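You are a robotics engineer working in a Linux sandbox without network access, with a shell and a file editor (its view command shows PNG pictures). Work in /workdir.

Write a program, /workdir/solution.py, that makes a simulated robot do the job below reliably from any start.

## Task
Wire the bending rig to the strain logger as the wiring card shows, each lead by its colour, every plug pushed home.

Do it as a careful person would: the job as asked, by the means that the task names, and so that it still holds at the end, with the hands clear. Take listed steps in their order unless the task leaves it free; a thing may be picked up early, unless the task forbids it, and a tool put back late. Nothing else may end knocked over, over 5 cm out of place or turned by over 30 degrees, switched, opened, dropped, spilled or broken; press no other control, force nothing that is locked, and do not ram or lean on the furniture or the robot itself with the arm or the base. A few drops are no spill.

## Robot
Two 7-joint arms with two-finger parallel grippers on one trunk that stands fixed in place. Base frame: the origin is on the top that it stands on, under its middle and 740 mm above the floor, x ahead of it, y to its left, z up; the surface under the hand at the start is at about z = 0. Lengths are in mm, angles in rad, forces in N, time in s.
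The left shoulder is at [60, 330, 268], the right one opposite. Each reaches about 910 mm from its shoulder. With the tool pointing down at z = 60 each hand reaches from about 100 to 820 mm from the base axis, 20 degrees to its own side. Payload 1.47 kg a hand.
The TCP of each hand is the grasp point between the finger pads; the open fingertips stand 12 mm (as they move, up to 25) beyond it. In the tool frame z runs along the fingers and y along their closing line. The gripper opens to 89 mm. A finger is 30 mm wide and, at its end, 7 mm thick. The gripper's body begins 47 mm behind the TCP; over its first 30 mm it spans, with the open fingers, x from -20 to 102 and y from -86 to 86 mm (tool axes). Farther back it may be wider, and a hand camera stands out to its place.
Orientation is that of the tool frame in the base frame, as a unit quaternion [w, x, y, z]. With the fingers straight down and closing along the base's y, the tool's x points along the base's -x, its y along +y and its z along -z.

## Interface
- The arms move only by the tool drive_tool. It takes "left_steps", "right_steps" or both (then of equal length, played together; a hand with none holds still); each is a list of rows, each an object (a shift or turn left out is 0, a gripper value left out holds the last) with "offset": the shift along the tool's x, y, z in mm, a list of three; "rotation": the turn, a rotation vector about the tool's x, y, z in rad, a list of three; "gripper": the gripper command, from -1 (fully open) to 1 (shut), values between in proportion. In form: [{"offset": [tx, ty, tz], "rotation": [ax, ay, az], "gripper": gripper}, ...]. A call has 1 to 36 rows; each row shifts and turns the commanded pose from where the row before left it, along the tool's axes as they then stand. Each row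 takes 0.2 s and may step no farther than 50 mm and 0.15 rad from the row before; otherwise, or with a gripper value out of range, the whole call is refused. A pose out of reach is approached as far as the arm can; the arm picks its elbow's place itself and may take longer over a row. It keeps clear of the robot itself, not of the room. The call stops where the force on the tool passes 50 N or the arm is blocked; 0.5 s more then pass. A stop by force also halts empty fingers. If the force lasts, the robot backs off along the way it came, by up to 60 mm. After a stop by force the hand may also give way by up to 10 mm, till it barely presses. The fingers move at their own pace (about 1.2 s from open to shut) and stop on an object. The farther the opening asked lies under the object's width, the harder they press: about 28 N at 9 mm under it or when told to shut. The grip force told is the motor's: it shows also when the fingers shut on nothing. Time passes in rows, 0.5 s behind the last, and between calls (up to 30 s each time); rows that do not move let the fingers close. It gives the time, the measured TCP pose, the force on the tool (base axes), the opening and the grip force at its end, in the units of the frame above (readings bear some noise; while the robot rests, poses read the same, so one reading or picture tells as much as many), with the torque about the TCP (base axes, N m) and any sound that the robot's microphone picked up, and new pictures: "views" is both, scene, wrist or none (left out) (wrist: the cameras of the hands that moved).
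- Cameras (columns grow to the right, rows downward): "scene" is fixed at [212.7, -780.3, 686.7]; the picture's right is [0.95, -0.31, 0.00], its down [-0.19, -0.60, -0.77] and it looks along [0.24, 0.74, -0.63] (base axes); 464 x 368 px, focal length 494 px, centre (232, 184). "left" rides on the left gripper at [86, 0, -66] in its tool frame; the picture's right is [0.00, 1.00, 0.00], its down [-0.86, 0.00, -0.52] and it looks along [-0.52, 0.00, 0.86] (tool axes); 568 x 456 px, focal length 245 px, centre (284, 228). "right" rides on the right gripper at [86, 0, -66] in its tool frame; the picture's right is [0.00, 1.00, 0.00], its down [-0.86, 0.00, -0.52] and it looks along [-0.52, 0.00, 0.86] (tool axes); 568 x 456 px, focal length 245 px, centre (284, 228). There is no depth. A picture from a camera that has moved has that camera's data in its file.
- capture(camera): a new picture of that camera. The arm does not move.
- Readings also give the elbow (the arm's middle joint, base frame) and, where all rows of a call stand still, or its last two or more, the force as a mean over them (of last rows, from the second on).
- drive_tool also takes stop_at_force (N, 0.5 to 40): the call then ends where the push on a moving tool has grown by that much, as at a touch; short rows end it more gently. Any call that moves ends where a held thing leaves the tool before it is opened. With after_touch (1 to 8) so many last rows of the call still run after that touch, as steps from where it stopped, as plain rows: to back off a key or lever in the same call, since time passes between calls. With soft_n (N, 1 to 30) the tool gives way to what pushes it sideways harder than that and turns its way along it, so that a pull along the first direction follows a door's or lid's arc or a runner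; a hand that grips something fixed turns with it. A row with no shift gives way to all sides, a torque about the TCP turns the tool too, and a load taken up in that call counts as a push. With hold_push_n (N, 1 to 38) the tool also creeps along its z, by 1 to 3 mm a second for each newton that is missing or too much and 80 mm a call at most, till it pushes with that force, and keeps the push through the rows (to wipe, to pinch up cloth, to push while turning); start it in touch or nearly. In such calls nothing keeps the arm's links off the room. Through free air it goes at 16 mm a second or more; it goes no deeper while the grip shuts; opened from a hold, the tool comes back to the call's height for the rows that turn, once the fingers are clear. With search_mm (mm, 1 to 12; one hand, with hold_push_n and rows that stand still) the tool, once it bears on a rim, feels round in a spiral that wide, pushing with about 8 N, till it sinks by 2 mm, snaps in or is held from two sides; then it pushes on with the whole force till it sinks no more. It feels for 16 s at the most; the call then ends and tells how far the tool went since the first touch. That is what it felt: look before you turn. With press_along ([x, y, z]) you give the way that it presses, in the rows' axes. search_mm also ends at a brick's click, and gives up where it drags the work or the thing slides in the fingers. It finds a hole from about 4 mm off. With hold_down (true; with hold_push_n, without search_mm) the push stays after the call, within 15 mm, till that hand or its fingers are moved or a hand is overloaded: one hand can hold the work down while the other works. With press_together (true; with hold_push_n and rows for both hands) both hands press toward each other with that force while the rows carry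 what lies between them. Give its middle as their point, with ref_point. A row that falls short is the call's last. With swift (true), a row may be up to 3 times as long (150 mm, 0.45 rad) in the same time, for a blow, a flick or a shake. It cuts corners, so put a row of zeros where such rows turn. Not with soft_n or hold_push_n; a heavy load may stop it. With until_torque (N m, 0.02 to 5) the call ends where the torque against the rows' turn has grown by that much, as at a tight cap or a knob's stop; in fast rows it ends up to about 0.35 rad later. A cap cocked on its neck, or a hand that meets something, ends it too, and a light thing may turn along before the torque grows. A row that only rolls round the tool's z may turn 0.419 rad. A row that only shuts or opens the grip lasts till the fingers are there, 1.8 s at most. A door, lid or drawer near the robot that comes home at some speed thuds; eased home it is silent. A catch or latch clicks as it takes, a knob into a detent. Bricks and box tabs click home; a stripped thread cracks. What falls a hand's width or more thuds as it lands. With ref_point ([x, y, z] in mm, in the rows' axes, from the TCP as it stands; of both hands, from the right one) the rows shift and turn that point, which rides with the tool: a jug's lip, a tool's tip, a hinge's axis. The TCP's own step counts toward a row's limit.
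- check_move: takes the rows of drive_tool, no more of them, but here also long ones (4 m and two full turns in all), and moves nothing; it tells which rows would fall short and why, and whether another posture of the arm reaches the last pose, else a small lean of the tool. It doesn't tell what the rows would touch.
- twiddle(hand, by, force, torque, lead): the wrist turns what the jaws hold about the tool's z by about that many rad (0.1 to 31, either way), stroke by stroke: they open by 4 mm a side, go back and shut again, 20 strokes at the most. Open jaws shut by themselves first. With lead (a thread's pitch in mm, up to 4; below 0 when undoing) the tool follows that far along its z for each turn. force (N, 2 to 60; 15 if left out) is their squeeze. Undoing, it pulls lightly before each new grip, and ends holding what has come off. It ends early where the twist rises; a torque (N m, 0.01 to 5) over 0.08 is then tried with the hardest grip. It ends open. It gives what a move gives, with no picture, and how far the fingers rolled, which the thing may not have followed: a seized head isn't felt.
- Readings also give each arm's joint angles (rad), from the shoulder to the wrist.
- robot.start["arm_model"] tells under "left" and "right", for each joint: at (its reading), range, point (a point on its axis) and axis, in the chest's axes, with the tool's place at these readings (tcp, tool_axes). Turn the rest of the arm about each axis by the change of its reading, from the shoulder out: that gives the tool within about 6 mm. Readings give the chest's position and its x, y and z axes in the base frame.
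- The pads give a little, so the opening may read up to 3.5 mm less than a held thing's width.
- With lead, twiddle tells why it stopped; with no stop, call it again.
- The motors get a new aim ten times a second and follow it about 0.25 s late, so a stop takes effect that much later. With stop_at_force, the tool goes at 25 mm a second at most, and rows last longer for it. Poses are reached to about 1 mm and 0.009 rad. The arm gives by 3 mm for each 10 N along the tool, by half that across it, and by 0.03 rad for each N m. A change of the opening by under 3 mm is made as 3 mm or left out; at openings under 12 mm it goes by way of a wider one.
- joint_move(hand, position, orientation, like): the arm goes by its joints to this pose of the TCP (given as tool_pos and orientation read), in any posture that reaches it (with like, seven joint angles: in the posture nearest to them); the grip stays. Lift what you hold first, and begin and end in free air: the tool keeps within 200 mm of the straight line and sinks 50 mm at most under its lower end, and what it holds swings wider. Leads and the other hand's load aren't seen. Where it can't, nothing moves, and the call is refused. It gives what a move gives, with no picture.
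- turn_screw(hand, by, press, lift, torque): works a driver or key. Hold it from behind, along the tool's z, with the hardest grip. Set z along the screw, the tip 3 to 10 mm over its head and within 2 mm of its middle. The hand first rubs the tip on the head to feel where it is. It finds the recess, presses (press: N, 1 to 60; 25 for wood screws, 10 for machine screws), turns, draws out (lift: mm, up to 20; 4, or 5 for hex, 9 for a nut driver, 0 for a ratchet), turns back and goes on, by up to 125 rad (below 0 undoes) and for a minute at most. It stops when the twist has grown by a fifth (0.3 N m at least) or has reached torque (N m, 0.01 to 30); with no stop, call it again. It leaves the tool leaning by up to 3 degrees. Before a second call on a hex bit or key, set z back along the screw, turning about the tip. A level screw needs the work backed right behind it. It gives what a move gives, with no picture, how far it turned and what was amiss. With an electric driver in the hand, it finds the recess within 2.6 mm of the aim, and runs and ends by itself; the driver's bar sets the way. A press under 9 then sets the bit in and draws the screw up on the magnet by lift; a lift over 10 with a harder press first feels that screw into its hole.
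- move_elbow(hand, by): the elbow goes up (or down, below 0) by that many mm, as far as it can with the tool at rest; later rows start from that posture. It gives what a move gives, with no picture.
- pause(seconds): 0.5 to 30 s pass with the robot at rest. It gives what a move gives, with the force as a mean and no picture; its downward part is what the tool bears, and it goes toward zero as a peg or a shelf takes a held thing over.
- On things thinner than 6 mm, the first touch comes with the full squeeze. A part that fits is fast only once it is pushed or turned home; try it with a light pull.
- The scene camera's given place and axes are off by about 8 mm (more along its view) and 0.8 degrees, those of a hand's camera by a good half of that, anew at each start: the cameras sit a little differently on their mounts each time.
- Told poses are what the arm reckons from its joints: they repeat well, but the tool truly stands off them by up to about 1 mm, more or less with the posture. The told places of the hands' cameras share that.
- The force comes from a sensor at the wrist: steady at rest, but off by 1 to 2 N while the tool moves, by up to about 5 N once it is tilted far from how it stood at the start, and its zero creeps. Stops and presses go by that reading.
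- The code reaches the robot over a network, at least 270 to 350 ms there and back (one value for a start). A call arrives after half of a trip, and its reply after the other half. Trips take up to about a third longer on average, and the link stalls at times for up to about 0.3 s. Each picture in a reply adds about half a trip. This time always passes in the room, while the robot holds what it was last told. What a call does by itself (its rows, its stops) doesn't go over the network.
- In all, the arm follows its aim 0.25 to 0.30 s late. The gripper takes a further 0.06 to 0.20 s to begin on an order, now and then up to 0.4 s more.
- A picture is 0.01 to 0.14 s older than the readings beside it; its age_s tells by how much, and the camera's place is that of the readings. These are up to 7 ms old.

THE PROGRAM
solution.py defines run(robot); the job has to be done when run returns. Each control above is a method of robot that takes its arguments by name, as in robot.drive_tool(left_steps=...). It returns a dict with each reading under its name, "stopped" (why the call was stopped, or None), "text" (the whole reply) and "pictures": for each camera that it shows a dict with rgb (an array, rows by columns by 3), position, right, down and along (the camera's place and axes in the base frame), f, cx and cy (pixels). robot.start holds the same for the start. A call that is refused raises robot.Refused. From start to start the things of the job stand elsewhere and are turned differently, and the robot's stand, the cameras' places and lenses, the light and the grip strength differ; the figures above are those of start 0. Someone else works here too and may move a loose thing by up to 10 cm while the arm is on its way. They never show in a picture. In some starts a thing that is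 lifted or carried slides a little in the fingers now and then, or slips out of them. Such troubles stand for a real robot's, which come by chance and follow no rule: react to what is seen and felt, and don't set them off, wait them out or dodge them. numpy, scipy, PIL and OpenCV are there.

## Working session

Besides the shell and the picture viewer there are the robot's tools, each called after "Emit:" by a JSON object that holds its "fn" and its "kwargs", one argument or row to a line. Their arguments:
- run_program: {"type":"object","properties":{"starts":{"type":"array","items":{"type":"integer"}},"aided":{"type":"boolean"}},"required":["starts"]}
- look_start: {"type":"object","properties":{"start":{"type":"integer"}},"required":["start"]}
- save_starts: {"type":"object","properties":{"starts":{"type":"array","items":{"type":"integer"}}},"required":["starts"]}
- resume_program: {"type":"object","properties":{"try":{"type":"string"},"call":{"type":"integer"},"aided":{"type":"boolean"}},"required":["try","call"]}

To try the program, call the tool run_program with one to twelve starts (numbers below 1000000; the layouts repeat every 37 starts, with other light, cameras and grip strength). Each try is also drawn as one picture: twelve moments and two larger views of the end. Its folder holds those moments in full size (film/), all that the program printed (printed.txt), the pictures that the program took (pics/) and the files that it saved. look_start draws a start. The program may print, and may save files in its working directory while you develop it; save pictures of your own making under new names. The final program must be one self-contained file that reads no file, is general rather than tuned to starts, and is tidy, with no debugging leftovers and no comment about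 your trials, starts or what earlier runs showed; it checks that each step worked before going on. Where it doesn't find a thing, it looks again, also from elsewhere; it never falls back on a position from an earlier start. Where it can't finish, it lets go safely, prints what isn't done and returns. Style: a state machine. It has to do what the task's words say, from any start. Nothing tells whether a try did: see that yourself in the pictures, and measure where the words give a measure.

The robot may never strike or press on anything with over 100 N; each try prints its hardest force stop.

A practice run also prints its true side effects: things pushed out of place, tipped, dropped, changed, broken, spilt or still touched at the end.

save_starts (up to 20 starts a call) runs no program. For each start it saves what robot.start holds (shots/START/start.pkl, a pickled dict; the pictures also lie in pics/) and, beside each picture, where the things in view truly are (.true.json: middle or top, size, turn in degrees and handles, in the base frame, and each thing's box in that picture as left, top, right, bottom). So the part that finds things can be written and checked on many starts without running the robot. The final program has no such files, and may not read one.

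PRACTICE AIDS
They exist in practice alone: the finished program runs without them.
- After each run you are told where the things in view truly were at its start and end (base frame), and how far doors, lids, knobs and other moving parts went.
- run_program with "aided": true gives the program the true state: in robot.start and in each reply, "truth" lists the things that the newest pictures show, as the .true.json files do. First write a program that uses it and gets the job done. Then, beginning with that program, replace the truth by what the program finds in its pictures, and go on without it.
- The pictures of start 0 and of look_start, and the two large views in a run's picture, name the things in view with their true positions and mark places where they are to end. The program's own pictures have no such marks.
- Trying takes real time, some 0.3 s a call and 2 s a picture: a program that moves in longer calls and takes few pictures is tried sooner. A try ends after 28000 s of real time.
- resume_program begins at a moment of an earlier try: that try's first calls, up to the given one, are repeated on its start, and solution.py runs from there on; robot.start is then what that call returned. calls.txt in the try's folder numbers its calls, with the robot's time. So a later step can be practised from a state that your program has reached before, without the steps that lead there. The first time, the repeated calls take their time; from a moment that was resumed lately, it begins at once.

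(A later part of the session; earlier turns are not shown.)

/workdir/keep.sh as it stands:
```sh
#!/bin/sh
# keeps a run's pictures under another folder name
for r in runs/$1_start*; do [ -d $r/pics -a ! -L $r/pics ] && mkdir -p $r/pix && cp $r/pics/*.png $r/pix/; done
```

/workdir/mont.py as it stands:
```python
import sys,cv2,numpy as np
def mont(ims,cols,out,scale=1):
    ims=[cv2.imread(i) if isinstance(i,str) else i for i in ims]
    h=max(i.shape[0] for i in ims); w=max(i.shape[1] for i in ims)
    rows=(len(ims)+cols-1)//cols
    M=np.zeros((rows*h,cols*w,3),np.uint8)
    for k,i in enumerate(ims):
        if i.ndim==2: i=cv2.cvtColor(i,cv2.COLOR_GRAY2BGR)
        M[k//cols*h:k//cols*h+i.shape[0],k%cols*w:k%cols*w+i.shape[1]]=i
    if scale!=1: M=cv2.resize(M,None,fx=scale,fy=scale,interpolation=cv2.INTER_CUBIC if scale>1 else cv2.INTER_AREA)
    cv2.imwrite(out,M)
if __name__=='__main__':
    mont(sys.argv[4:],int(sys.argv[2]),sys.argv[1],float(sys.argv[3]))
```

View /workdir/tmp/seat1.png

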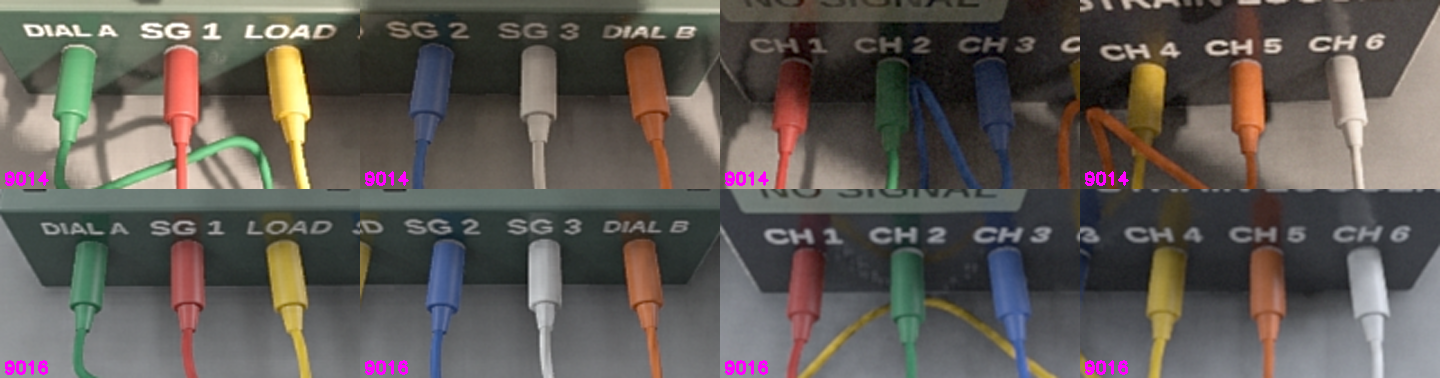

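Emit:
{"fn": "run_program", "kwargs": {
  "starts": [295082,447980,521734,280176,95856,327919,32642,517779,130416,307638,856893,133424]
}}

```text
start 295082: the program ran to its end; ended at 1351 s after 701 calls; force stops 0; side effects: none; picture: runs/045_start295082/film.png
truly, at the start (base frame, mm): green lead middle [302.0, -45.0, 4.0]; green plug middle [409.0, 184.0, 7.0], turned 133.0 degrees; green plug middle [269.0, -305.0, 7.0], turned -5.0 degrees; red lead middle [253.0, 125.0, 3.0]; red plug middle [273.0, 389.0, 7.0], turned -4.0 degrees; red plug middle [233.0, -139.0, 7.0], turned -14.0 degrees; yellow lead middle [424.0, -59.0, 3.0]; yellow plug middle [480.0, 197.0, 7.0], turned 160.0 degrees; yellow plug middle [395.0, -323.0, 7.0], turned -6.0 degrees; blue lead middle [313.0, 95.0, 3.0]; blue plug middle [317.0, 360.0, 7.0], turned -1.0 degrees; blue plug middle [306.0, -170.0, 7.0], turned 179.0 degrees; white lead middle [434.0, 155.0, 3.0]; white plug middle [496.0, 413.0, 7.0], turned 167.0 degrees; white plug middle [373.0, -102.0, 7.0], turned 167.0 degrees; orange lead middle [213.0, -16.0, 3.0]
truly, at the end (base frame, mm): green lead middle [352.0, 152.0, 16.0]; green plug middle [477.0, 324.0, 40.0], turned 19.0 degrees; green plug middle [437.0, -25.0, 40.0], turned -101.0 degrees; red lead middle [335.0, 158.0, 17.0]; red plug middle [479.0, 280.0, 40.0], turned 88.0 degrees; red plug middle [443.0, 19.0, 40.0], turned -102.0 degrees; yellow lead middle [353.0, 54.0, 23.0]; yellow plug middle [481.0, 236.0, 40.0], turned 93.0 degrees; yellow plug middle [427.0, -113.0, 40.0], turned 84.0 degrees; blue lead middle [333.0, 74.0, 17.0]; blue plug middle [484.0, 192.0, 40.0], turned -68.0 degrees; blue plug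 middle [432.0, -69.0, 40.0], turned -101.0 degrees; white lead middle [345.0, -11.0, 16.0]; white plug middle [486.0, 148.0, 40.0], turned -3.0 degrees; white plug middle [416.0, -200.0, 40.0], turned -109.0 degrees; orange lead middle [336.0, 2.0, 18.0]

start 447980: the program ran to its end; ended at 1075 s after 579 calls; force stops 0; side effects: none; picture: runs/045_start447980/film.png
truly, at the start (base frame, mm): green lead middle [332.0, -112.0, 3.0]; green plug middle [332.0, 153.0, 7.0], turned 0.0 degrees; green plug middle [332.0, -377.0, 7.0], turned -1.0 degrees; red lead middle [185.0, -64.0, 3.0]; red plug middle [203.0, -328.0, 7.0], turned 3.0 degrees; yellow lead middle [399.0, -100.0, 3.0]; yellow plug middle [400.0, 165.0, 7.0], turned -180.0 degrees; yellow plug middle [400.0, -365.0, 7.0], turned 0.0 degrees; blue lead middle [246.0, -217.0, 4.0]; blue plug middle [202.0, 44.0, 7.0], turned 7.0 degrees; blue plug middle [281.0, -479.0, 7.0], turned -171.0 degrees; white lead middle [366.0, -92.0, 3.0]; white plug middle [366.0, 173.0, 7.0], turned -180.0 degrees; white plug middle [366.0, -357.0, 7.0], turned -180.0 degrees; orange lead middle [240.0, -202.0, 3.0]; orange plug middle [246.0, 63.0, 7.0], turned -2.0 degrees
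truly, at the end (base frame, mm): green lead middle [327.0, -18.0, 19.0]; green plug middle [412.0, 175.0, 40.0], turned -78.0 degrees; green plug middle [450.0, -171.0, 40.0], turned -96.0 degrees; red lead middle [308.0, -7.0, 19.0]; red plug middle [415.0, 131.0, 40.0], turned -77.0 degrees; red plug middle [453.0, -128.0, 40.0], turned -77.0 degrees; yellow lead middle [326.0, -88.0, 15.0]; yellow plug middle [419.0, 87.0, 40.0], turned 93.0 degrees; yellow plug middle [446.0, -259.0, 40.0], turned 88.0 degrees; blue lead middle [311.0, -104.0, 18.0]; blue plug middle [422.0, 43.0, 40.0], turned 93.0 degrees; blue plug middle [449.0, -215.0, 40.0], turned 89.0 degrees; white lead middle [326.0, -175.0, 16.0]; white plug middle [426.0, -1.0, 40.0], turned 93.0 degrees; white plug middle [441.0, -347.0, 40.0], turned 88.0 degrees; orange lead middle [332.0, -136.0, 21.0]

start 521734: the program ran to its end; ended at 1133 s after 575 calls; force stops 0; side effects: none; picture: runs/045_start521734/film.png
truly, at the start (base frame, mm): green lead middle [294.0, -19.0, 3.0]; green plug middle [338.0, 242.0, 7.0], turned 175.0 degrees; green plug middle [258.0, -281.0, 7.0], turned -9.0 degrees; red lead middle [168.0, 10.0, 3.0]; red plug middle [218.0, 270.0, 7.0], turned -11.0 degrees; red plug middle [119.0, -250.0, 7.0], turned -12.0 degrees; yellow lead middle [415.0, 50.0, 3.0]; yellow plug middle [399.0, 314.0, 7.0], turned -176.0 degrees; yellow plug middle [434.0, -214.0, 7.0], turned 4.0 degrees; blue lead middle [331.0, 64.0, 5.0]; blue plug middle [312.0, 325.0, 7.0], turned 4.0 degrees; blue plug middle [308.0, -198.0, 7.0], turned 175.0 degrees; white lead middle [382.0, 181.0, 3.0]; white plug middle [388.0, 446.0, 7.0], turned 179.0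 degrees; white plug middle [375.0, -83.0, 7.0], turned 179.0 degrees; orange lead middle [250.0, 156.0, 3.0]
truly, at the end (base frame, mm): green lead middle [333.0, 178.0, 19.0]; green plug middle [421.0, 367.0, 40.0], turned 92.0 degrees; green plug middle [455.0, 11.0, 40.0], turned -92.0 degrees; red lead middle [315.0, 177.0, 22.0]; red plug middle [427.0, 324.0, 40.0], turned -82.0 degrees; red plug middle [453.0, 55.0, 40.0], turned -89.0 degrees; yellow lead middle [344.0, 88.0, 18.0]; yellow plug middle [431.0, 280.0, 40.0], turned 96.0 degrees; yellow plug middle [459.0, -77.0, 40.0], turned 92.0 degrees; blue lead middle [337.0, 81.0, 17.0]; blue plug middle [434.0, 236.0, 40.0], turned -82.0 degrees; blue plug middle [458.0, -33.0, 40.0], turned -88.0 degrees; white lead middle [347.0, 14.0, 17.0]; white plug middle [439.0, 192.0, 40.0], turned -83.0 degrees; white plug middle [463.0, -165.0, 40.0], turned -89.0 degrees; orange lead middle [327.0, 8.0, 18.0]

start 280176: the program ran to its end; ended at 1341 s after 680 calls; force stops 0; side effects: none; picture: runs/045_start280176/film.png
truly, at the start (base frame, mm): green lead middle [298.0, -137.0, 3.0]; green plug middle [334.0, 125.0, 7.0], turned -8.0 degrees; green plug middle [261.0, -399.0, 7.0], turned -8.0 degrees; red lead middle [219.0, -83.0, 4.0]; red plug middle [216.0, 172.0, 7.0], turned 161.0 degrees; red plug middle [221.0, -342.0, 7.0], turned -10.0 degrees; yellow lead middle [431.0, -46.0, 3.0]; yellow plug middle [451.0, 219.0, 7.0], turned 176.0 degrees; yellow plug middle [413.0, -310.0, 7.0], turned -5.0 degrees; blue lead middle [375.0, -201.0, 4.0]; blue plug middle [423.0, 41.0, 7.0], turned 19.0 degrees; blue plug middle [307.0, -446.0, 7.0], turned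 -178.0 degrees; white lead middle [367.0, -83.0, 3.0]; white plug middle [386.0, 171.0, 7.0], turned 163.0 degrees; white plug middle [372.0, -335.0, 7.0], turned -23.0 degrees; orange lead middle [222.0, -30.0, 3.0]
truly, at the end (base frame, mm): green lead middle [355.0, 42.0, 18.0]; green plug middle [465.0, 220.0, 40.0], turned 45.0 degrees; green plug middle [459.0, -141.0, 40.0], turned -142.0 degrees; red lead middle [348.0, 15.0, 20.0]; red plug middle [467.0, 176.0, 40.0], turned 92.0 degrees; red plug middle [464.0, -98.0, 40.0], turned 72.0 degrees; yellow lead middle [353.0, -42.0, 16.0]; yellow plug middle [472.0, 132.0, 40.0], turned -83.0 degrees; yellow plug middle [444.0, -228.0, 40.0], turned -101.0 degrees; blue lead middle [339.0, -48.0, 15.0]; blue plug middle [474.0, 88.0, 40.0], turned -84.0 degrees; blue plug middle [451.0, -185.0, 40.0], turned -102.0 degrees; white lead middle [347.0, -126.0, 19.0]; white plug middle [477.0, 44.0, 40.0], turned -81.0 degrees; white plug middle [430.0, -315.0, 40.0], turned -107.0 degrees; orange lead middle [347.0, -96.0, 21.0]

start 95856: the program ran to its end; ended at 1332 s after 699 calls; force stops 1, the hardest at 50 N; side effects: none; picture: runs/045_start95856/film.png
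truly, at the start (base frame, mm): green lead middle [332.0, -129.0, 3.0]; green plug middle [330.0, 136.0, 7.0], turned 0.0 degrees; green plug middle [334.0, -394.0, 7.0], turned 0.0 degrees; red lead middle [211.0, -100.0, 3.0]; red plug middle [229.0, 162.0, 7.0], turned 8.0 degrees; red plug middle [204.0, -363.0, 7.0], turned -178.0 degrees; yellow lead middle [405.0, 23.0, 3.0]; yellow plug middle [412.0, 288.0, 7.0], turned 179.0 degrees; yellow plug middle [399.0, -242.0, 7.0], turned -2.0 degrees; blue lead middle [305.0, -10.0, 3.0]; blue plug middle [303.0, 255.0, 7.0], turned 0.0 degrees; blue plug middle [304.0, -275.0, 7.0], turned -180.0 degrees; white lead middle [416.0, -118.0, 3.0]; white plug middle [424.0, 147.0, 7.0], turned 179.0 degrees; white plug middle [406.0, -383.0, 7.0], turned 178.0 degrees; orange lead middle [220.0, -30.0, 4.0]
truly, at the end (base frame, mm): green lead middle [348.0, 75.0, 17.0]; green plug middle [440.0, 264.0, 40.0], turned -79.0 degrees; green plug middle [455.0, -96.0, 40.0], turned -93.0 degrees; red lead middle [324.0, 81.0, 19.0]; red plug middle [440.0, 220.0, 40.0], turned 89.0 degrees; red plug middle [455.0, -53.0, 40.0], turned 82.0 degrees; yellow lead middle [347.0, 3.0, 19.0]; yellow plug middle [438.0, 176.0, 40.0], turned 89.0 degrees; yellow plug middle [455.0, -184.0, 40.0], turned 90.0 degrees; blue lead middle [323.0, -5.0, 17.0]; blue plug middle [437.0, 132.0, 40.0], turned 81.0 degrees; blue plug middle [456.0, -140.0, 40.0], turned -100.0 degrees; white lead middle [347.0, -95.0, 17.0]; white plug middle [437.0, 88.0, 40.0], turned 90.0 degrees; white plug middle [455.0, -272.0, 40.0], turned 89.0 degrees; orange lead middle [322.0, -92.0, 17.0]

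start 327919: the program ran to its end; ended at 1076 s after 559 calls; force stops 0; side effects: none; picture: runs/045_start327919/film.png
truly, at the start (base frame, mm): green lead middle [379.0, -109.0, 4.0]; green plug middle [430.0, 150.0, 7.0], turned -5.0 degrees; green plug middle [311.0, -364.0, 7.0], turned 170.0 degrees; red lead middle [173.0, -9.0, 3.0]; red plug middle [182.0, 256.0, 7.0], turned -2.0 degrees; red plug middle [165.0, -273.0, 7.0], turned -3.0 degrees; yellow lead middle [409.0, 4.0, 3.0]; yellow plug middle [417.0, 267.0, 7.0], turned 178.0 degrees; yellow plug middle [397.0, -260.0, 7.0], turned -4.0 degrees; blue lead middle [318.0, 9.0, 3.0]; blue plug middle [326.0, 274.0, 7.0], turned -2.0 degrees; blue plug middle [307.0, -255.0, 7.0], turned 178.0 degrees; white lead middle [364.0, -14.0, 4.0]; white plug middle [364.0, 250.0, 7.0], turned 180.0 degrees; white plug middle [377.0, -277.0, 7.0], turned -2.0 degrees; orange lead middle [249.0, 5.0, 3.0]
truly, at the end (base frame, mm): green lead middle [355.0, 66.0, 16.0]; green plug middle [469.0, 256.0, 40.0], turned 91.0 degrees; green plug middle [438.0, -102.0, 40.0], turned -129.0 degrees; red lead middle [336.0, 69.0, 22.0]; red plug middle [471.0, 212.0, 40.0], turned 93.0 degrees; red plug middle [444.0, -59.0, 40.0], turned 84.0 degrees; yellow lead middle [350.0, 2.0, 16.0]; yellow plug middle [474.0, 168.0, 40.0], turned -33.0 degrees; yellow plug middle [428.0, -189.0, 40.0], turned 118.0 degrees; blue lead middle [343.0, -8.0, 17.0]; blue plug middle [477.0, 125.0, 40.0], turned -82.0 degrees; blue plug middle [434.0, -146.0, 40.0], turned -101.0 degrees; white lead middle [346.0, -80.0, 18.0]; white plug middle [478.0, 80.0, 40.0], turned 125.0 degrees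; white plug middle [419.0, -277.0, 40.0], turned 78.0 degrees; orange lead middle [328.0, -84.0, 19.0]

start 32642: the program ran to its end; ended at 987 s after 519 calls; force stops 0; side effects: none; picture: runs/045_start32642/film.png
truly, at the start (base frame, mm): green lead middle [288.0, -160.0, 3.0]; green plug middle [342.0, 98.0, 7.0], turned 178.0 degrees; green plug middle [229.0, -417.0, 7.0], turned -13.0 degrees; red lead middle [252.0, 53.0, 3.0]; red plug middle [297.0, 314.0, 7.0], turned -10.0 degrees; red plug middle [207.0, -208.0, 7.0], turned -11.0 degrees; yellow lead middle [397.0, -176.0, 3.0]; yellow plug middle [429.0, 85.0, 7.0], turned -177.0 degrees; yellow plug middle [359.0, -436.0, 7.0], turned -179.0 degrees; blue lead middle [309.0, -56.0, 5.0]; blue plug middle [298.0, 206.0, 7.0], turned -8.0 degrees; blue plug middle [297.0, -318.0, 7.0], turned 173.0 degrees; white lead middle [379.0, 6.0, 3.0]; white plug middle [391.0, 268.0, 7.0], turned 179.0 degrees; white plug middle [430.0, -246.0, 7.0], turned -146.0 degrees; orange lead middle [301.0, 39.0, 3.0]
truly, at the end (base frame, mm): green lead middle [361.0, 41.0, 20.0]; green plug middle [468.0, 228.0, 40.0], turned 83.0 degrees; green plug middle [454.0, -142.0, 40.0], turned -92.0 degrees; red lead middle [337.0, 45.0, 18.0]; red plug middle [465.0, 185.0, 40.0], turned 84.0 degrees; red plug middle [451.0, -98.0, 40.0], turned -94.0 degrees; yellow lead middle [363.0, -44.0, 16.0]; yellow plug middle [464.0, 141.0, 40.0], turned 70.0 degrees; yellow plug middle [456.0, -230.0, 40.0], turned 102.0 degrees; blue lead middle [350.0, -46.0, 19.0]; blue plug middle [462.0, 97.0, 40.0], turned -91.0 degrees; blue plug middle [455.0, -186.0, 40.0], turned -90.0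 degrees; white lead middle [363.0, -134.0, 18.0]; white plug middle [460.0, 53.0, 40.0], turned -93.0 degrees; white plug middle [460.0, -318.0, 40.0], turned -88.0 degrees; orange lead middle [344.0, -116.0, 19.0]

start 517779: the program ran to its end; ended at 2796 s after 1330 calls; force stops 5, the hardest at 50 N; side effects: none; picture: runs/045_start517779/film.png
truly, at the start (base frame, mm): green lead middle [412.0, 132.0, 4.0]; green plug middle [345.0, 384.0, 7.0], turned 6.0 degrees; green plug middle [449.0, -120.0, 7.0], turned 164.0 degrees; red lead middle [170.0, -58.0, 3.0]; red plug middle [194.0, 206.0, 7.0], turned -5.0 degrees; red plug middle [146.0, -321.0, 7.0], turned -6.0 degrees; yellow lead middle [380.0, -17.0, 4.0]; yellow plug middle [386.0, 237.0, 7.0], turned 158.0 degrees; yellow plug middle [434.0, -275.0, 7.0], turned 6.0 degrees; blue lead middle [287.0, -33.0, 3.0]; blue plug middle [302.0, 232.0, 7.0], turned -4.0 degrees; blue plug middle [269.0, -297.0, 7.0], turned 176.0 degrees; white lead middle [405.0, -20.0, 3.0]; white plug middle [418.0, 240.0, 7.0], turned 7.0 degrees; white plug middle [396.0, -282.0, 7.0], turned -179.0 degrees; orange lead middle [266.0, 95.0, 3.0]
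truly, at the end (base frame, mm): green lead middle [368.0, 127.0, 17.0]; green plug middle [474.0, 312.0, 40.0], turned 81.0 degrees; green plug middle [467.0, -50.0, 40.0], turned 89.0 degrees; red lead middle [346.0, 132.0, 19.0]; red plug middle [471.0, 268.0, 40.0], turned -103.0 degrees; red plug middle [469.0, -6.0, 40.0], turned -95.0 degrees; yellow lead middle [364.0, 49.0, 18.0]; yellow plug middle [470.0, 224.0, 40.0], turned -90.0 degrees; yellow plug middle [462.0, -137.0, 40.0], turned -113.0 degrees; blue lead middle [343.0, 47.0, 17.0]; blue plug middle [466.0, 180.0, 40.0], turned 86.0 degrees; blue plug middle [465.0, -93.0, 40.0], turned -116.0 degrees; white lead middle [359.0, -40.0, 17.0]; white plug middle [464.0, 136.0, 40.0], turned -78.0 degrees; white plug middle [458.0, -225.0, 40.0], turned -98.0 degrees; orange lead middle [337.0, -38.0, 17.0]

start 130416: the program ran to its end; ended at 1415 s after 726 calls; force stops 0; side effects: none; picture: runs/045_start130416/film.png
truly, at the start (base frame, mm): green lead middle [347.0, -63.0, 3.0]; green plug middle [339.0, 202.0, 7.0], turned 178.0 degrees; green plug middle [365.0, -327.0, 7.0], turned 4.0 degrees; red lead middle [184.0, 17.0, 3.0]; red plug middle [154.0, 281.0, 7.0], turned 6.0 degrees; red plug middle [215.0, -246.0, 7.0], turned 6.0 degrees; yellow lead middle [396.0, 33.0, 3.0]; yellow plug middle [396.0, 298.0, 7.0], turned -180.0 degrees; yellow plug middle [397.0, -232.0, 7.0], turned 0.0 degrees; blue lead middle [318.0, 63.0, 3.0]; blue plug middle [330.0, 327.0, 7.0], turned -3.0 degrees; blue plug middle [302.0, -202.0, 7.0], turned 177.0 degrees; white lead middle [420.0, 137.0, 3.0]; white plug middle [418.0, 401.0, 7.0], turned -179.0 degrees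; white plug middle [430.0, -128.0, 7.0], turned -176.0 degrees; orange lead middle [260.0, 109.0, 3.0]
truly, at the end (base frame, mm): green lead middle [346.0, 143.0, 25.0]; green plug middle [452.0, -36.0, 40.0], turned -92.0 degrees; green plug middle [436.0, 321.0, 40.0], turned -96.0 degrees; red lead middle [318.0, 143.0, 21.0]; red plug middle [431.0, 277.0, 40.0], turned -96.0 degrees; red plug middle [455.0, 7.0, 40.0], turned -94.0 degrees; yellow lead middle [344.0, 53.0, 13.0]; yellow plug middle [426.0, 233.0, 40.0], turned 80.0 degrees; yellow plug middle [446.0, -124.0, 40.0], turned -93.0 degrees; blue lead middle [314.0, 59.0, 16.0]; blue plug middle [423.0, 189.0, 40.0], turned 80.0 degrees; blue plug middle [450.0, -80.0, 40.0], turned -118.0 degrees; white lead middle [342.0, -15.0, 15.0]; white plug middle [418.0, 146.0, 40.0], turned 81.0 degrees; white plug middle [441.0, -212.0, 40.0], turned 88.0 degrees; orange lead middle [305.0, -32.0, 16.0]

start 307638: the program ran to its end; ended at 1021 s after 544 calls; force stops 0; side effects: none; picture: runs/045_start307638/film.png
truly, at the start (base frame, mm): green lead middle [357.0, -87.0, 3.0]; green plug middle [331.0, 175.0, 7.0], turned 3.0 degrees; green plug middle [371.0, -350.0, 7.0], turned 175.0 degrees; red lead middle [161.0, -50.0, 3.0]; red plug middle [173.0, 215.0, 7.0], turned -3.0 degrees; red plug middle [151.0, -315.0, 7.0], turned -3.0 degrees; yellow lead middle [397.0, 27.0, 3.0]; yellow plug middle [398.0, 292.0, 7.0], turned -180.0 degrees; yellow plug middle [398.0, -238.0, 7.0], turned 0.0 degrees; blue lead middle [314.0, -102.0, 3.0]; blue plug middle [295.0, 162.0, 7.0], turned 4.0 degrees; blue plug middle [331.0, -367.0, 7.0], turned -175.0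 degrees; white lead middle [366.0, 7.0, 6.0]; white plug middle [360.0, 270.0, 7.0], turned 8.0 degrees; white plug middle [333.0, -254.0, 7.0], turned 178.0 degrees; orange lead middle [257.0, 27.0, 3.0]
truly, at the end (base frame, mm): green lead middle [342.0, 74.0, 18.0]; green plug middle [431.0, 268.0, 40.0], turned 69.0 degrees; green plug middle [457.0, -99.0, 40.0], turned -102.0 degrees; red lead middle [334.0, 65.0, 20.0]; red plug middle [435.0, 224.0, 40.0], turned 74.0 degrees; red plug middle [465.0, -56.0, 40.0], turned 82.0 degrees; yellow lead middle [339.0, 0.0, 16.0]; yellow plug middle [438.0, 180.0, 40.0], turned 91.0 degrees; yellow plug middle [445.0, -186.0, 40.0], turned -134.0 degrees; blue lead middle [332.0, 24.0, 16.0]; blue plug middle [442.0, 136.0, 40.0], turned -81.0 degrees; blue plug middle [451.0, -143.0, 40.0], turned -110.0 degrees; white lead middle [337.0, -78.0, 18.0]; white plug middle [446.0, 92.0, 40.0], turned -86.0 degrees; white plug middle [432.0, -273.0, 40.0], turned -98.0 degrees; orange lead middle [319.0, -82.0, 18.0]

start 856893: the program ran to its end; ended at 1183 s after 653 calls; force stops 0; side effects: none; picture: runs/045_start856893/film.png
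truly, at the start (base frame, mm): green lead middle [332.0, -10.0, 4.0]; green plug middle [332.0, 255.0, 7.0], turned 180.0 degrees; green plug middle [331.0, -275.0, 7.0], turned -2.0 degrees; red lead middle [149.0, -92.0, 3.0]; red plug middle [191.0, -354.0, 7.0], turned 8.0 degrees; yellow lead middle [406.0, -10.0, 3.0]; yellow plug middle [412.0, 255.0, 7.0], turned 179.0 degrees; yellow plug middle [402.0, -275.0, 7.0], turned -1.0 degrees; blue lead middle [336.0, 94.0, 3.0]; blue plug middle [384.0, 349.0, 7.0], turned -1.0 degrees; blue plug middle [293.0, -158.0, 7.0], turned -169.0 degrees; white lead middle [365.0, 8.0, 5.0]; white plug middle [302.0, 255.0, 8.0], turned 18.0 degrees; white plug middle [369.0, -256.0, 7.0], turned -180.0 degrees; orange lead middle [213.0, -47.0, 3.0]; orange plug middle [198.0, 218.0, 7.0], turned -171.0 degrees
truly, at the end (base frame, mm): green lead middle [333.0, 83.0, 19.0]; green plug middle [428.0, 274.0, 40.0], turned 98.0 degrees; green plug middle [450.0, -77.0, 40.0], turned 91.0 degrees; red lead middle [316.0, 92.0, 19.0]; red plug middle [435.0, 231.0, 40.0], turned 103.0 degrees; red plug middle [450.0, -33.0, 40.0], turned -89.0 degrees; yellow lead middle [342.0, 4.0, 16.0]; yellow plug middle [442.0, 187.0, 40.0], turned -80.0 degrees; yellow plug middle [450.0, -165.0, 40.0], turned -92.0 degrees; blue lead middle [342.0, 42.0, 19.0]; blue plug middle [447.0, 144.0, 40.0], turned 100.0 degrees; blue plug middle [450.0, -121.0, 40.0], turned -96.0 degrees; white lead middle [344.0, -78.0, 17.0]; white plug middle [455.0, 100.0, 40.0], turned -76.0 degrees; white plug middle [448.0, -253.0, 40.0], turned -107.0 degrees; orange lead middle [328.0, -77.0, 18.0]

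start 133424: the program ran to its end; ended at 1191 s after 619 calls; force stops 0; side effects: none; picture: runs/045_start133424/film.png
truly, at the start (base frame, mm): green lead middle [397.0, 78.0, 3.0]; green plug middle [380.0, 340.0, 7.0], turned -177.0 degrees; green plug middle [419.0, -184.0, 7.0], turned 1.0 degrees; red lead middle [187.0, -49.0, 3.0]; red plug middle [174.0, -313.0, 7.0], turned -4.0 degrees; yellow lead middle [417.0, -1.0, 4.0]; yellow plug middle [408.0, 250.0, 7.0], turned 28.0 degrees; yellow plug middle [399.0, -260.0, 7.0], turned -177.0 degrees; blue lead middle [319.0, -43.0, 3.0]; blue plug middle [308.0, 221.0, 7.0], turned 2.0 degrees; blue plug middle [327.0, -308.0, 7.0], turned -178.0 degrees; white lead middle [367.0, 8.0, 3.0]; white plug middle [366.0, 273.0, 7.0], turned -180.0 degrees; white plug middle [366.0, -257.0, 7.0], turned -180.0 degrees; orange lead middle [275.0, -75.0, 3.0]; orange plug middle [260.0, 189.0, 7.0], turned -171.0 degrees
truly, at the end (base frame, mm): green lead middle [346.0, 65.0, 16.0]; green plug middle [429.0, 259.0, 40.0], turned 103.0 degrees; green plug middle [441.0, -100.0, 40.0], turned 97.0 degrees; red lead middle [315.0, 68.0, 17.0]; red plug middle [440.0, 216.0, 40.0], turned 101.0 degrees; red plug middle [438.0, -55.0, 40.0], turned 91.0 degrees; yellow lead middle [355.0, -18.0, 15.0]; yellow plug middle [451.0, 174.0, 40.0], turned 103.0 degrees; yellow plug middle [450.0, -187.0, 40.0], turned 98.0 degrees; blue lead middle [331.0, -22.0, 16.0]; blue plug middle [462.0, 131.0, 40.0], turned -74.0 degrees; blue plug middle [446.0, -143.0, 40.0], turned -87.0 degrees; white lead middle [365.0, -97.0, 17.0]; white plug middle [473.0, 88.0, 40.0], turned 105.0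 degrees; white plug middle [458.0, -274.0, 40.0], turned 95.0 degrees; orange lead middle [344.0, -99.0, 19.0]
```

```bash
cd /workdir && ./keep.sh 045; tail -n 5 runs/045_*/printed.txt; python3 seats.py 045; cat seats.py
```

```text
==> runs/045_start130416/printed.txt <==

==> runs/045_start133424/printed.txt <==

==> runs/045_start280176/printed.txt <==

==> runs/045_start295082/printed.txt <==

==> runs/045_start307638/printed.txt <==

==> runs/045_start32642/printed.txt <==

==> runs/045_start327919/printed.txt <==

==> runs/045_start447980/printed.txt <==

==> runs/045_start517779/printed.txt <==

==> runs/045_start521734/printed.txt <==

==> runs/045_start856893/printed.txt <==

==> runs/045_start95856/printed.txt <==
# seats.py RUN: the last four inspection pictures of each try, and the last film frames
import cv2,glob,numpy as np,sys
from mont import mont
R=sorted(glob.glob(f'runs/{sys.argv[1]}_start*'),key=lambda r:int(r.split('start')[1]))
def pics(r): return sorted(glob.glob(r+'/pix/*.png'),key=lambda f:int(f.split('/')[-1].split('_')[0]))
for n in range(0,len(R),6):
    ims=[]
    for r in R[n:n+6]:
        for f in pics(r)[-4:]:
            im=(255*(cv2.imread(f)/255)**.75).astype(np.uint8)[160:265,184:384][::-1,::-1]; im=cv2.resize(im,None,fx=1.8,fy=1.8,interpolation=cv2.INTER_CUBIC); cv2.putText(im,r.split('start')[1],(4,184),0,.55,(255,0,255),2); ims.append(im)
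    mont(ims,4,f'tmp/seat{n//6}.png',1)
ims=[]
for r in R:
    im=cv2.imread(sorted(glob.glob(r+'/film/*.png'))[-1]); im=cv2.resize(im,(350,278),interpolation=cv2.INTER_AREA); cv2.putText(im,r.split('start')[1],(4,20),0,.7,(0,255,255),2); ims.append(im)
mont(ims,4,'tmp/ends.png',1)
```

View /workdir/tmp/seat0.png

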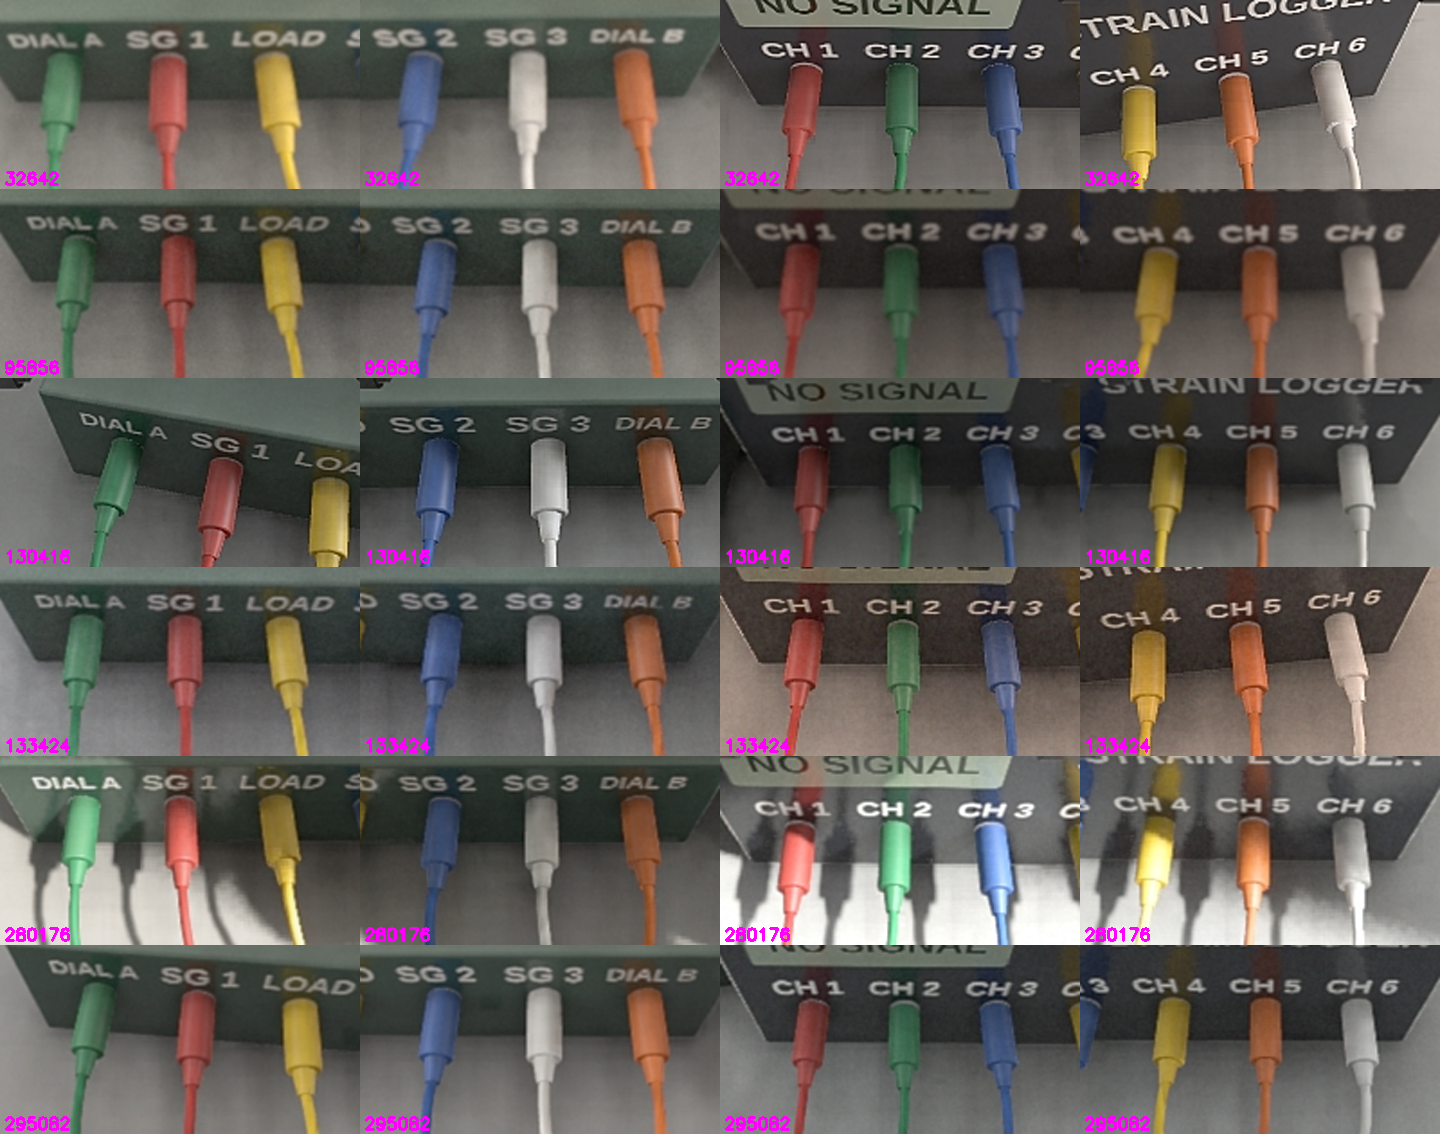

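View /workdir/tmp/seat1.png

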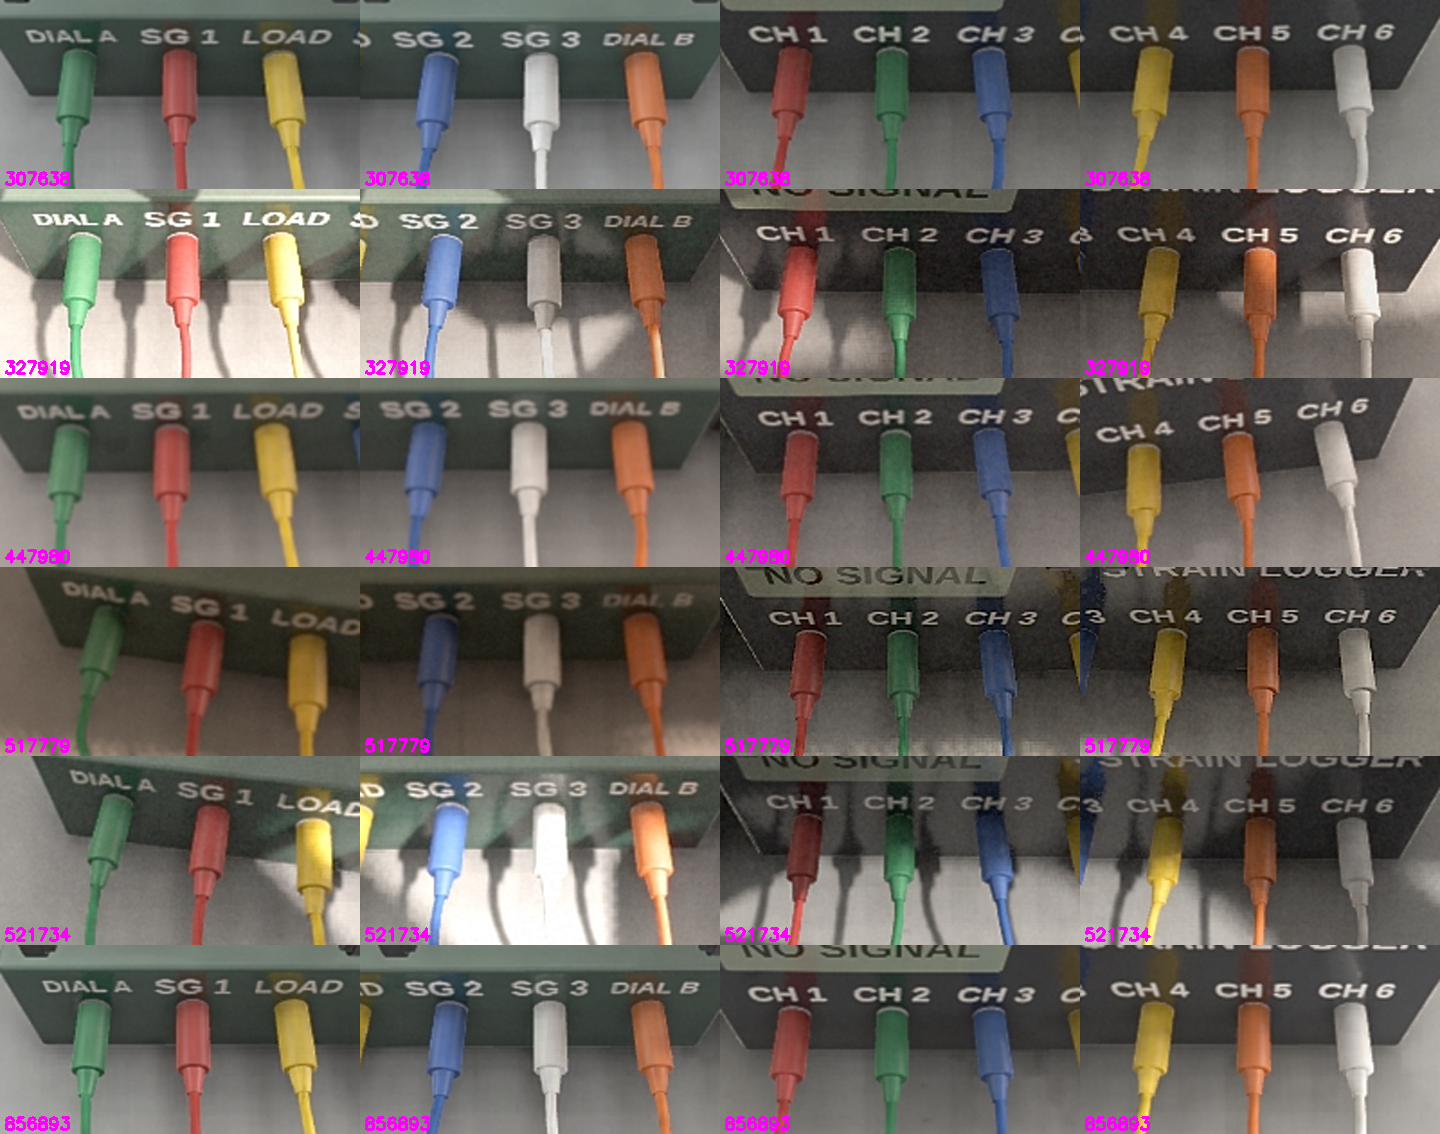

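View /workdir/tmp/ends.png

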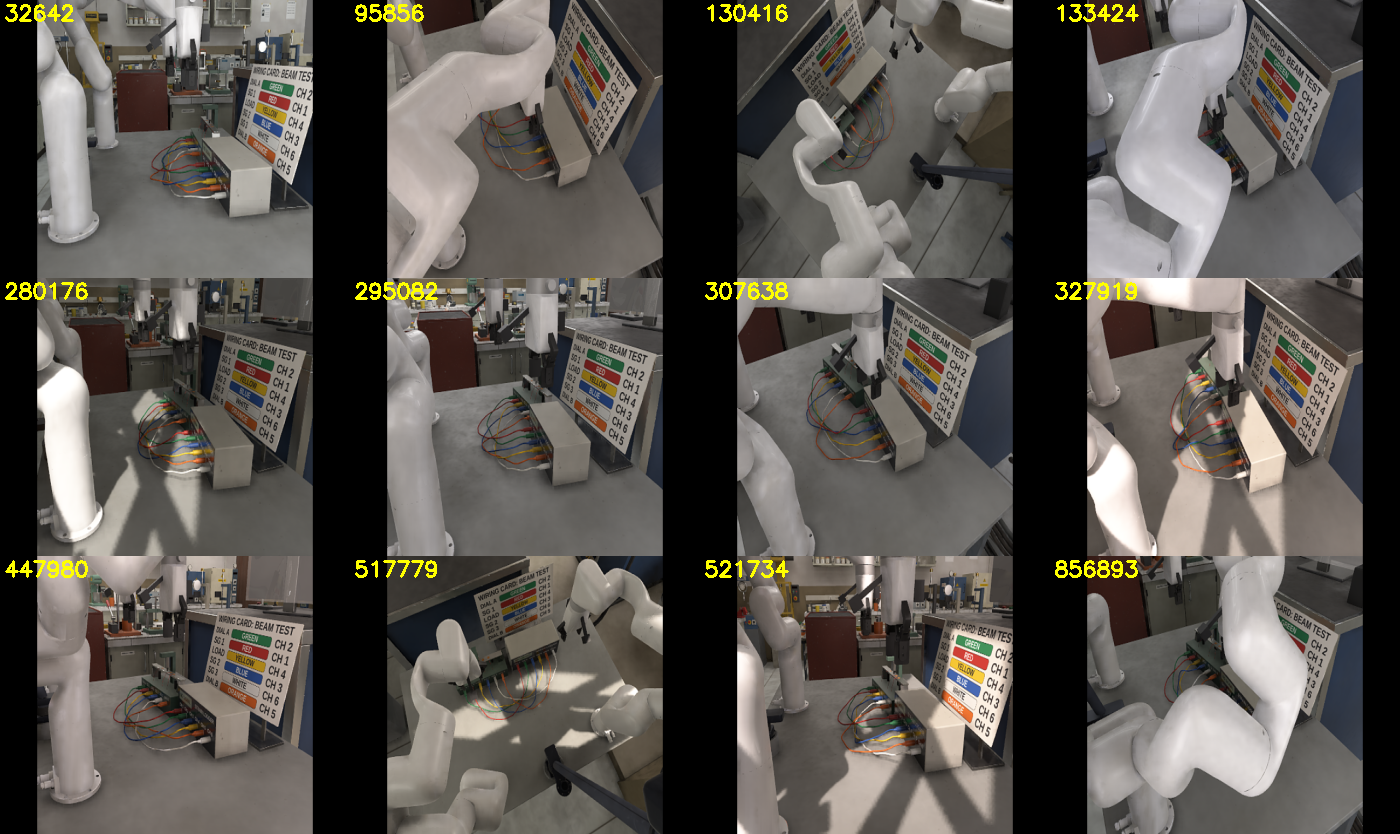

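```bash
cd /workdir && for r in 517779 95856; do echo == $r; grep -v "s drive_tool$\|s capture$\|s check_move$\|s move_elbow$" runs/045_start$r/calls.txt | cut -c1-150 | head -40; ls runs/045_start$r/pix | wc -l; done; for r in runs/045_*; do echo $r $(grep -c pause $r/calls.txt); done; python3 - <<'E'
import cv2,glob,numpy as np
from mont import mont
r='runs/045_start517779'
P=sorted(glob.glob(r+'/pix/*.png'),key=lambda f:int(f.split('/')[-1].split('_')[0]))
caps=[l.split() for l in open(r+'/calls.txt') if 'capture' in l]
print(len(P),len(caps),P[:5])
P=P[-len(caps):]
ims=[]
for f,c in zip(P,caps):
    im=cv2.resize((255*(cv2.imread(f)/255)**.8).astype(np.uint8),(170,137),interpolation=cv2.INTER_AREA); cv2.putText(im,c[0]+f.split('_')[-1][0],(2,12),0,.42,(0,255,255),1); ims.append(im)
ims=ims[18:]
for k in range(0,len(ims),100): mont(ims[k:k+100],10,'tmp/st%d.png'%(k//100),1)
E
```

```text
== 517779
252
== 95856
122
runs/045_start130416 0
runs/045_start133424 0
runs/045_start280176 0
runs/045_start295082 0
runs/045_start307638 0
runs/045_start32642 0
runs/045_start327919 0
runs/045_start447980 0
runs/045_start517779 0
runs/045_start521734 0
runs/045_start856893 0
runs/045_start95856 0
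252 249 ['runs/045_start517779/pix/000_scene.png', 'runs/045_start517779/pix/000_left.png', 'runs/045_start517779/pix/000_right.png', 'runs/045_start517779/pix/002_left.png', 'runs/045_start517779/pix/005_right.png']
```

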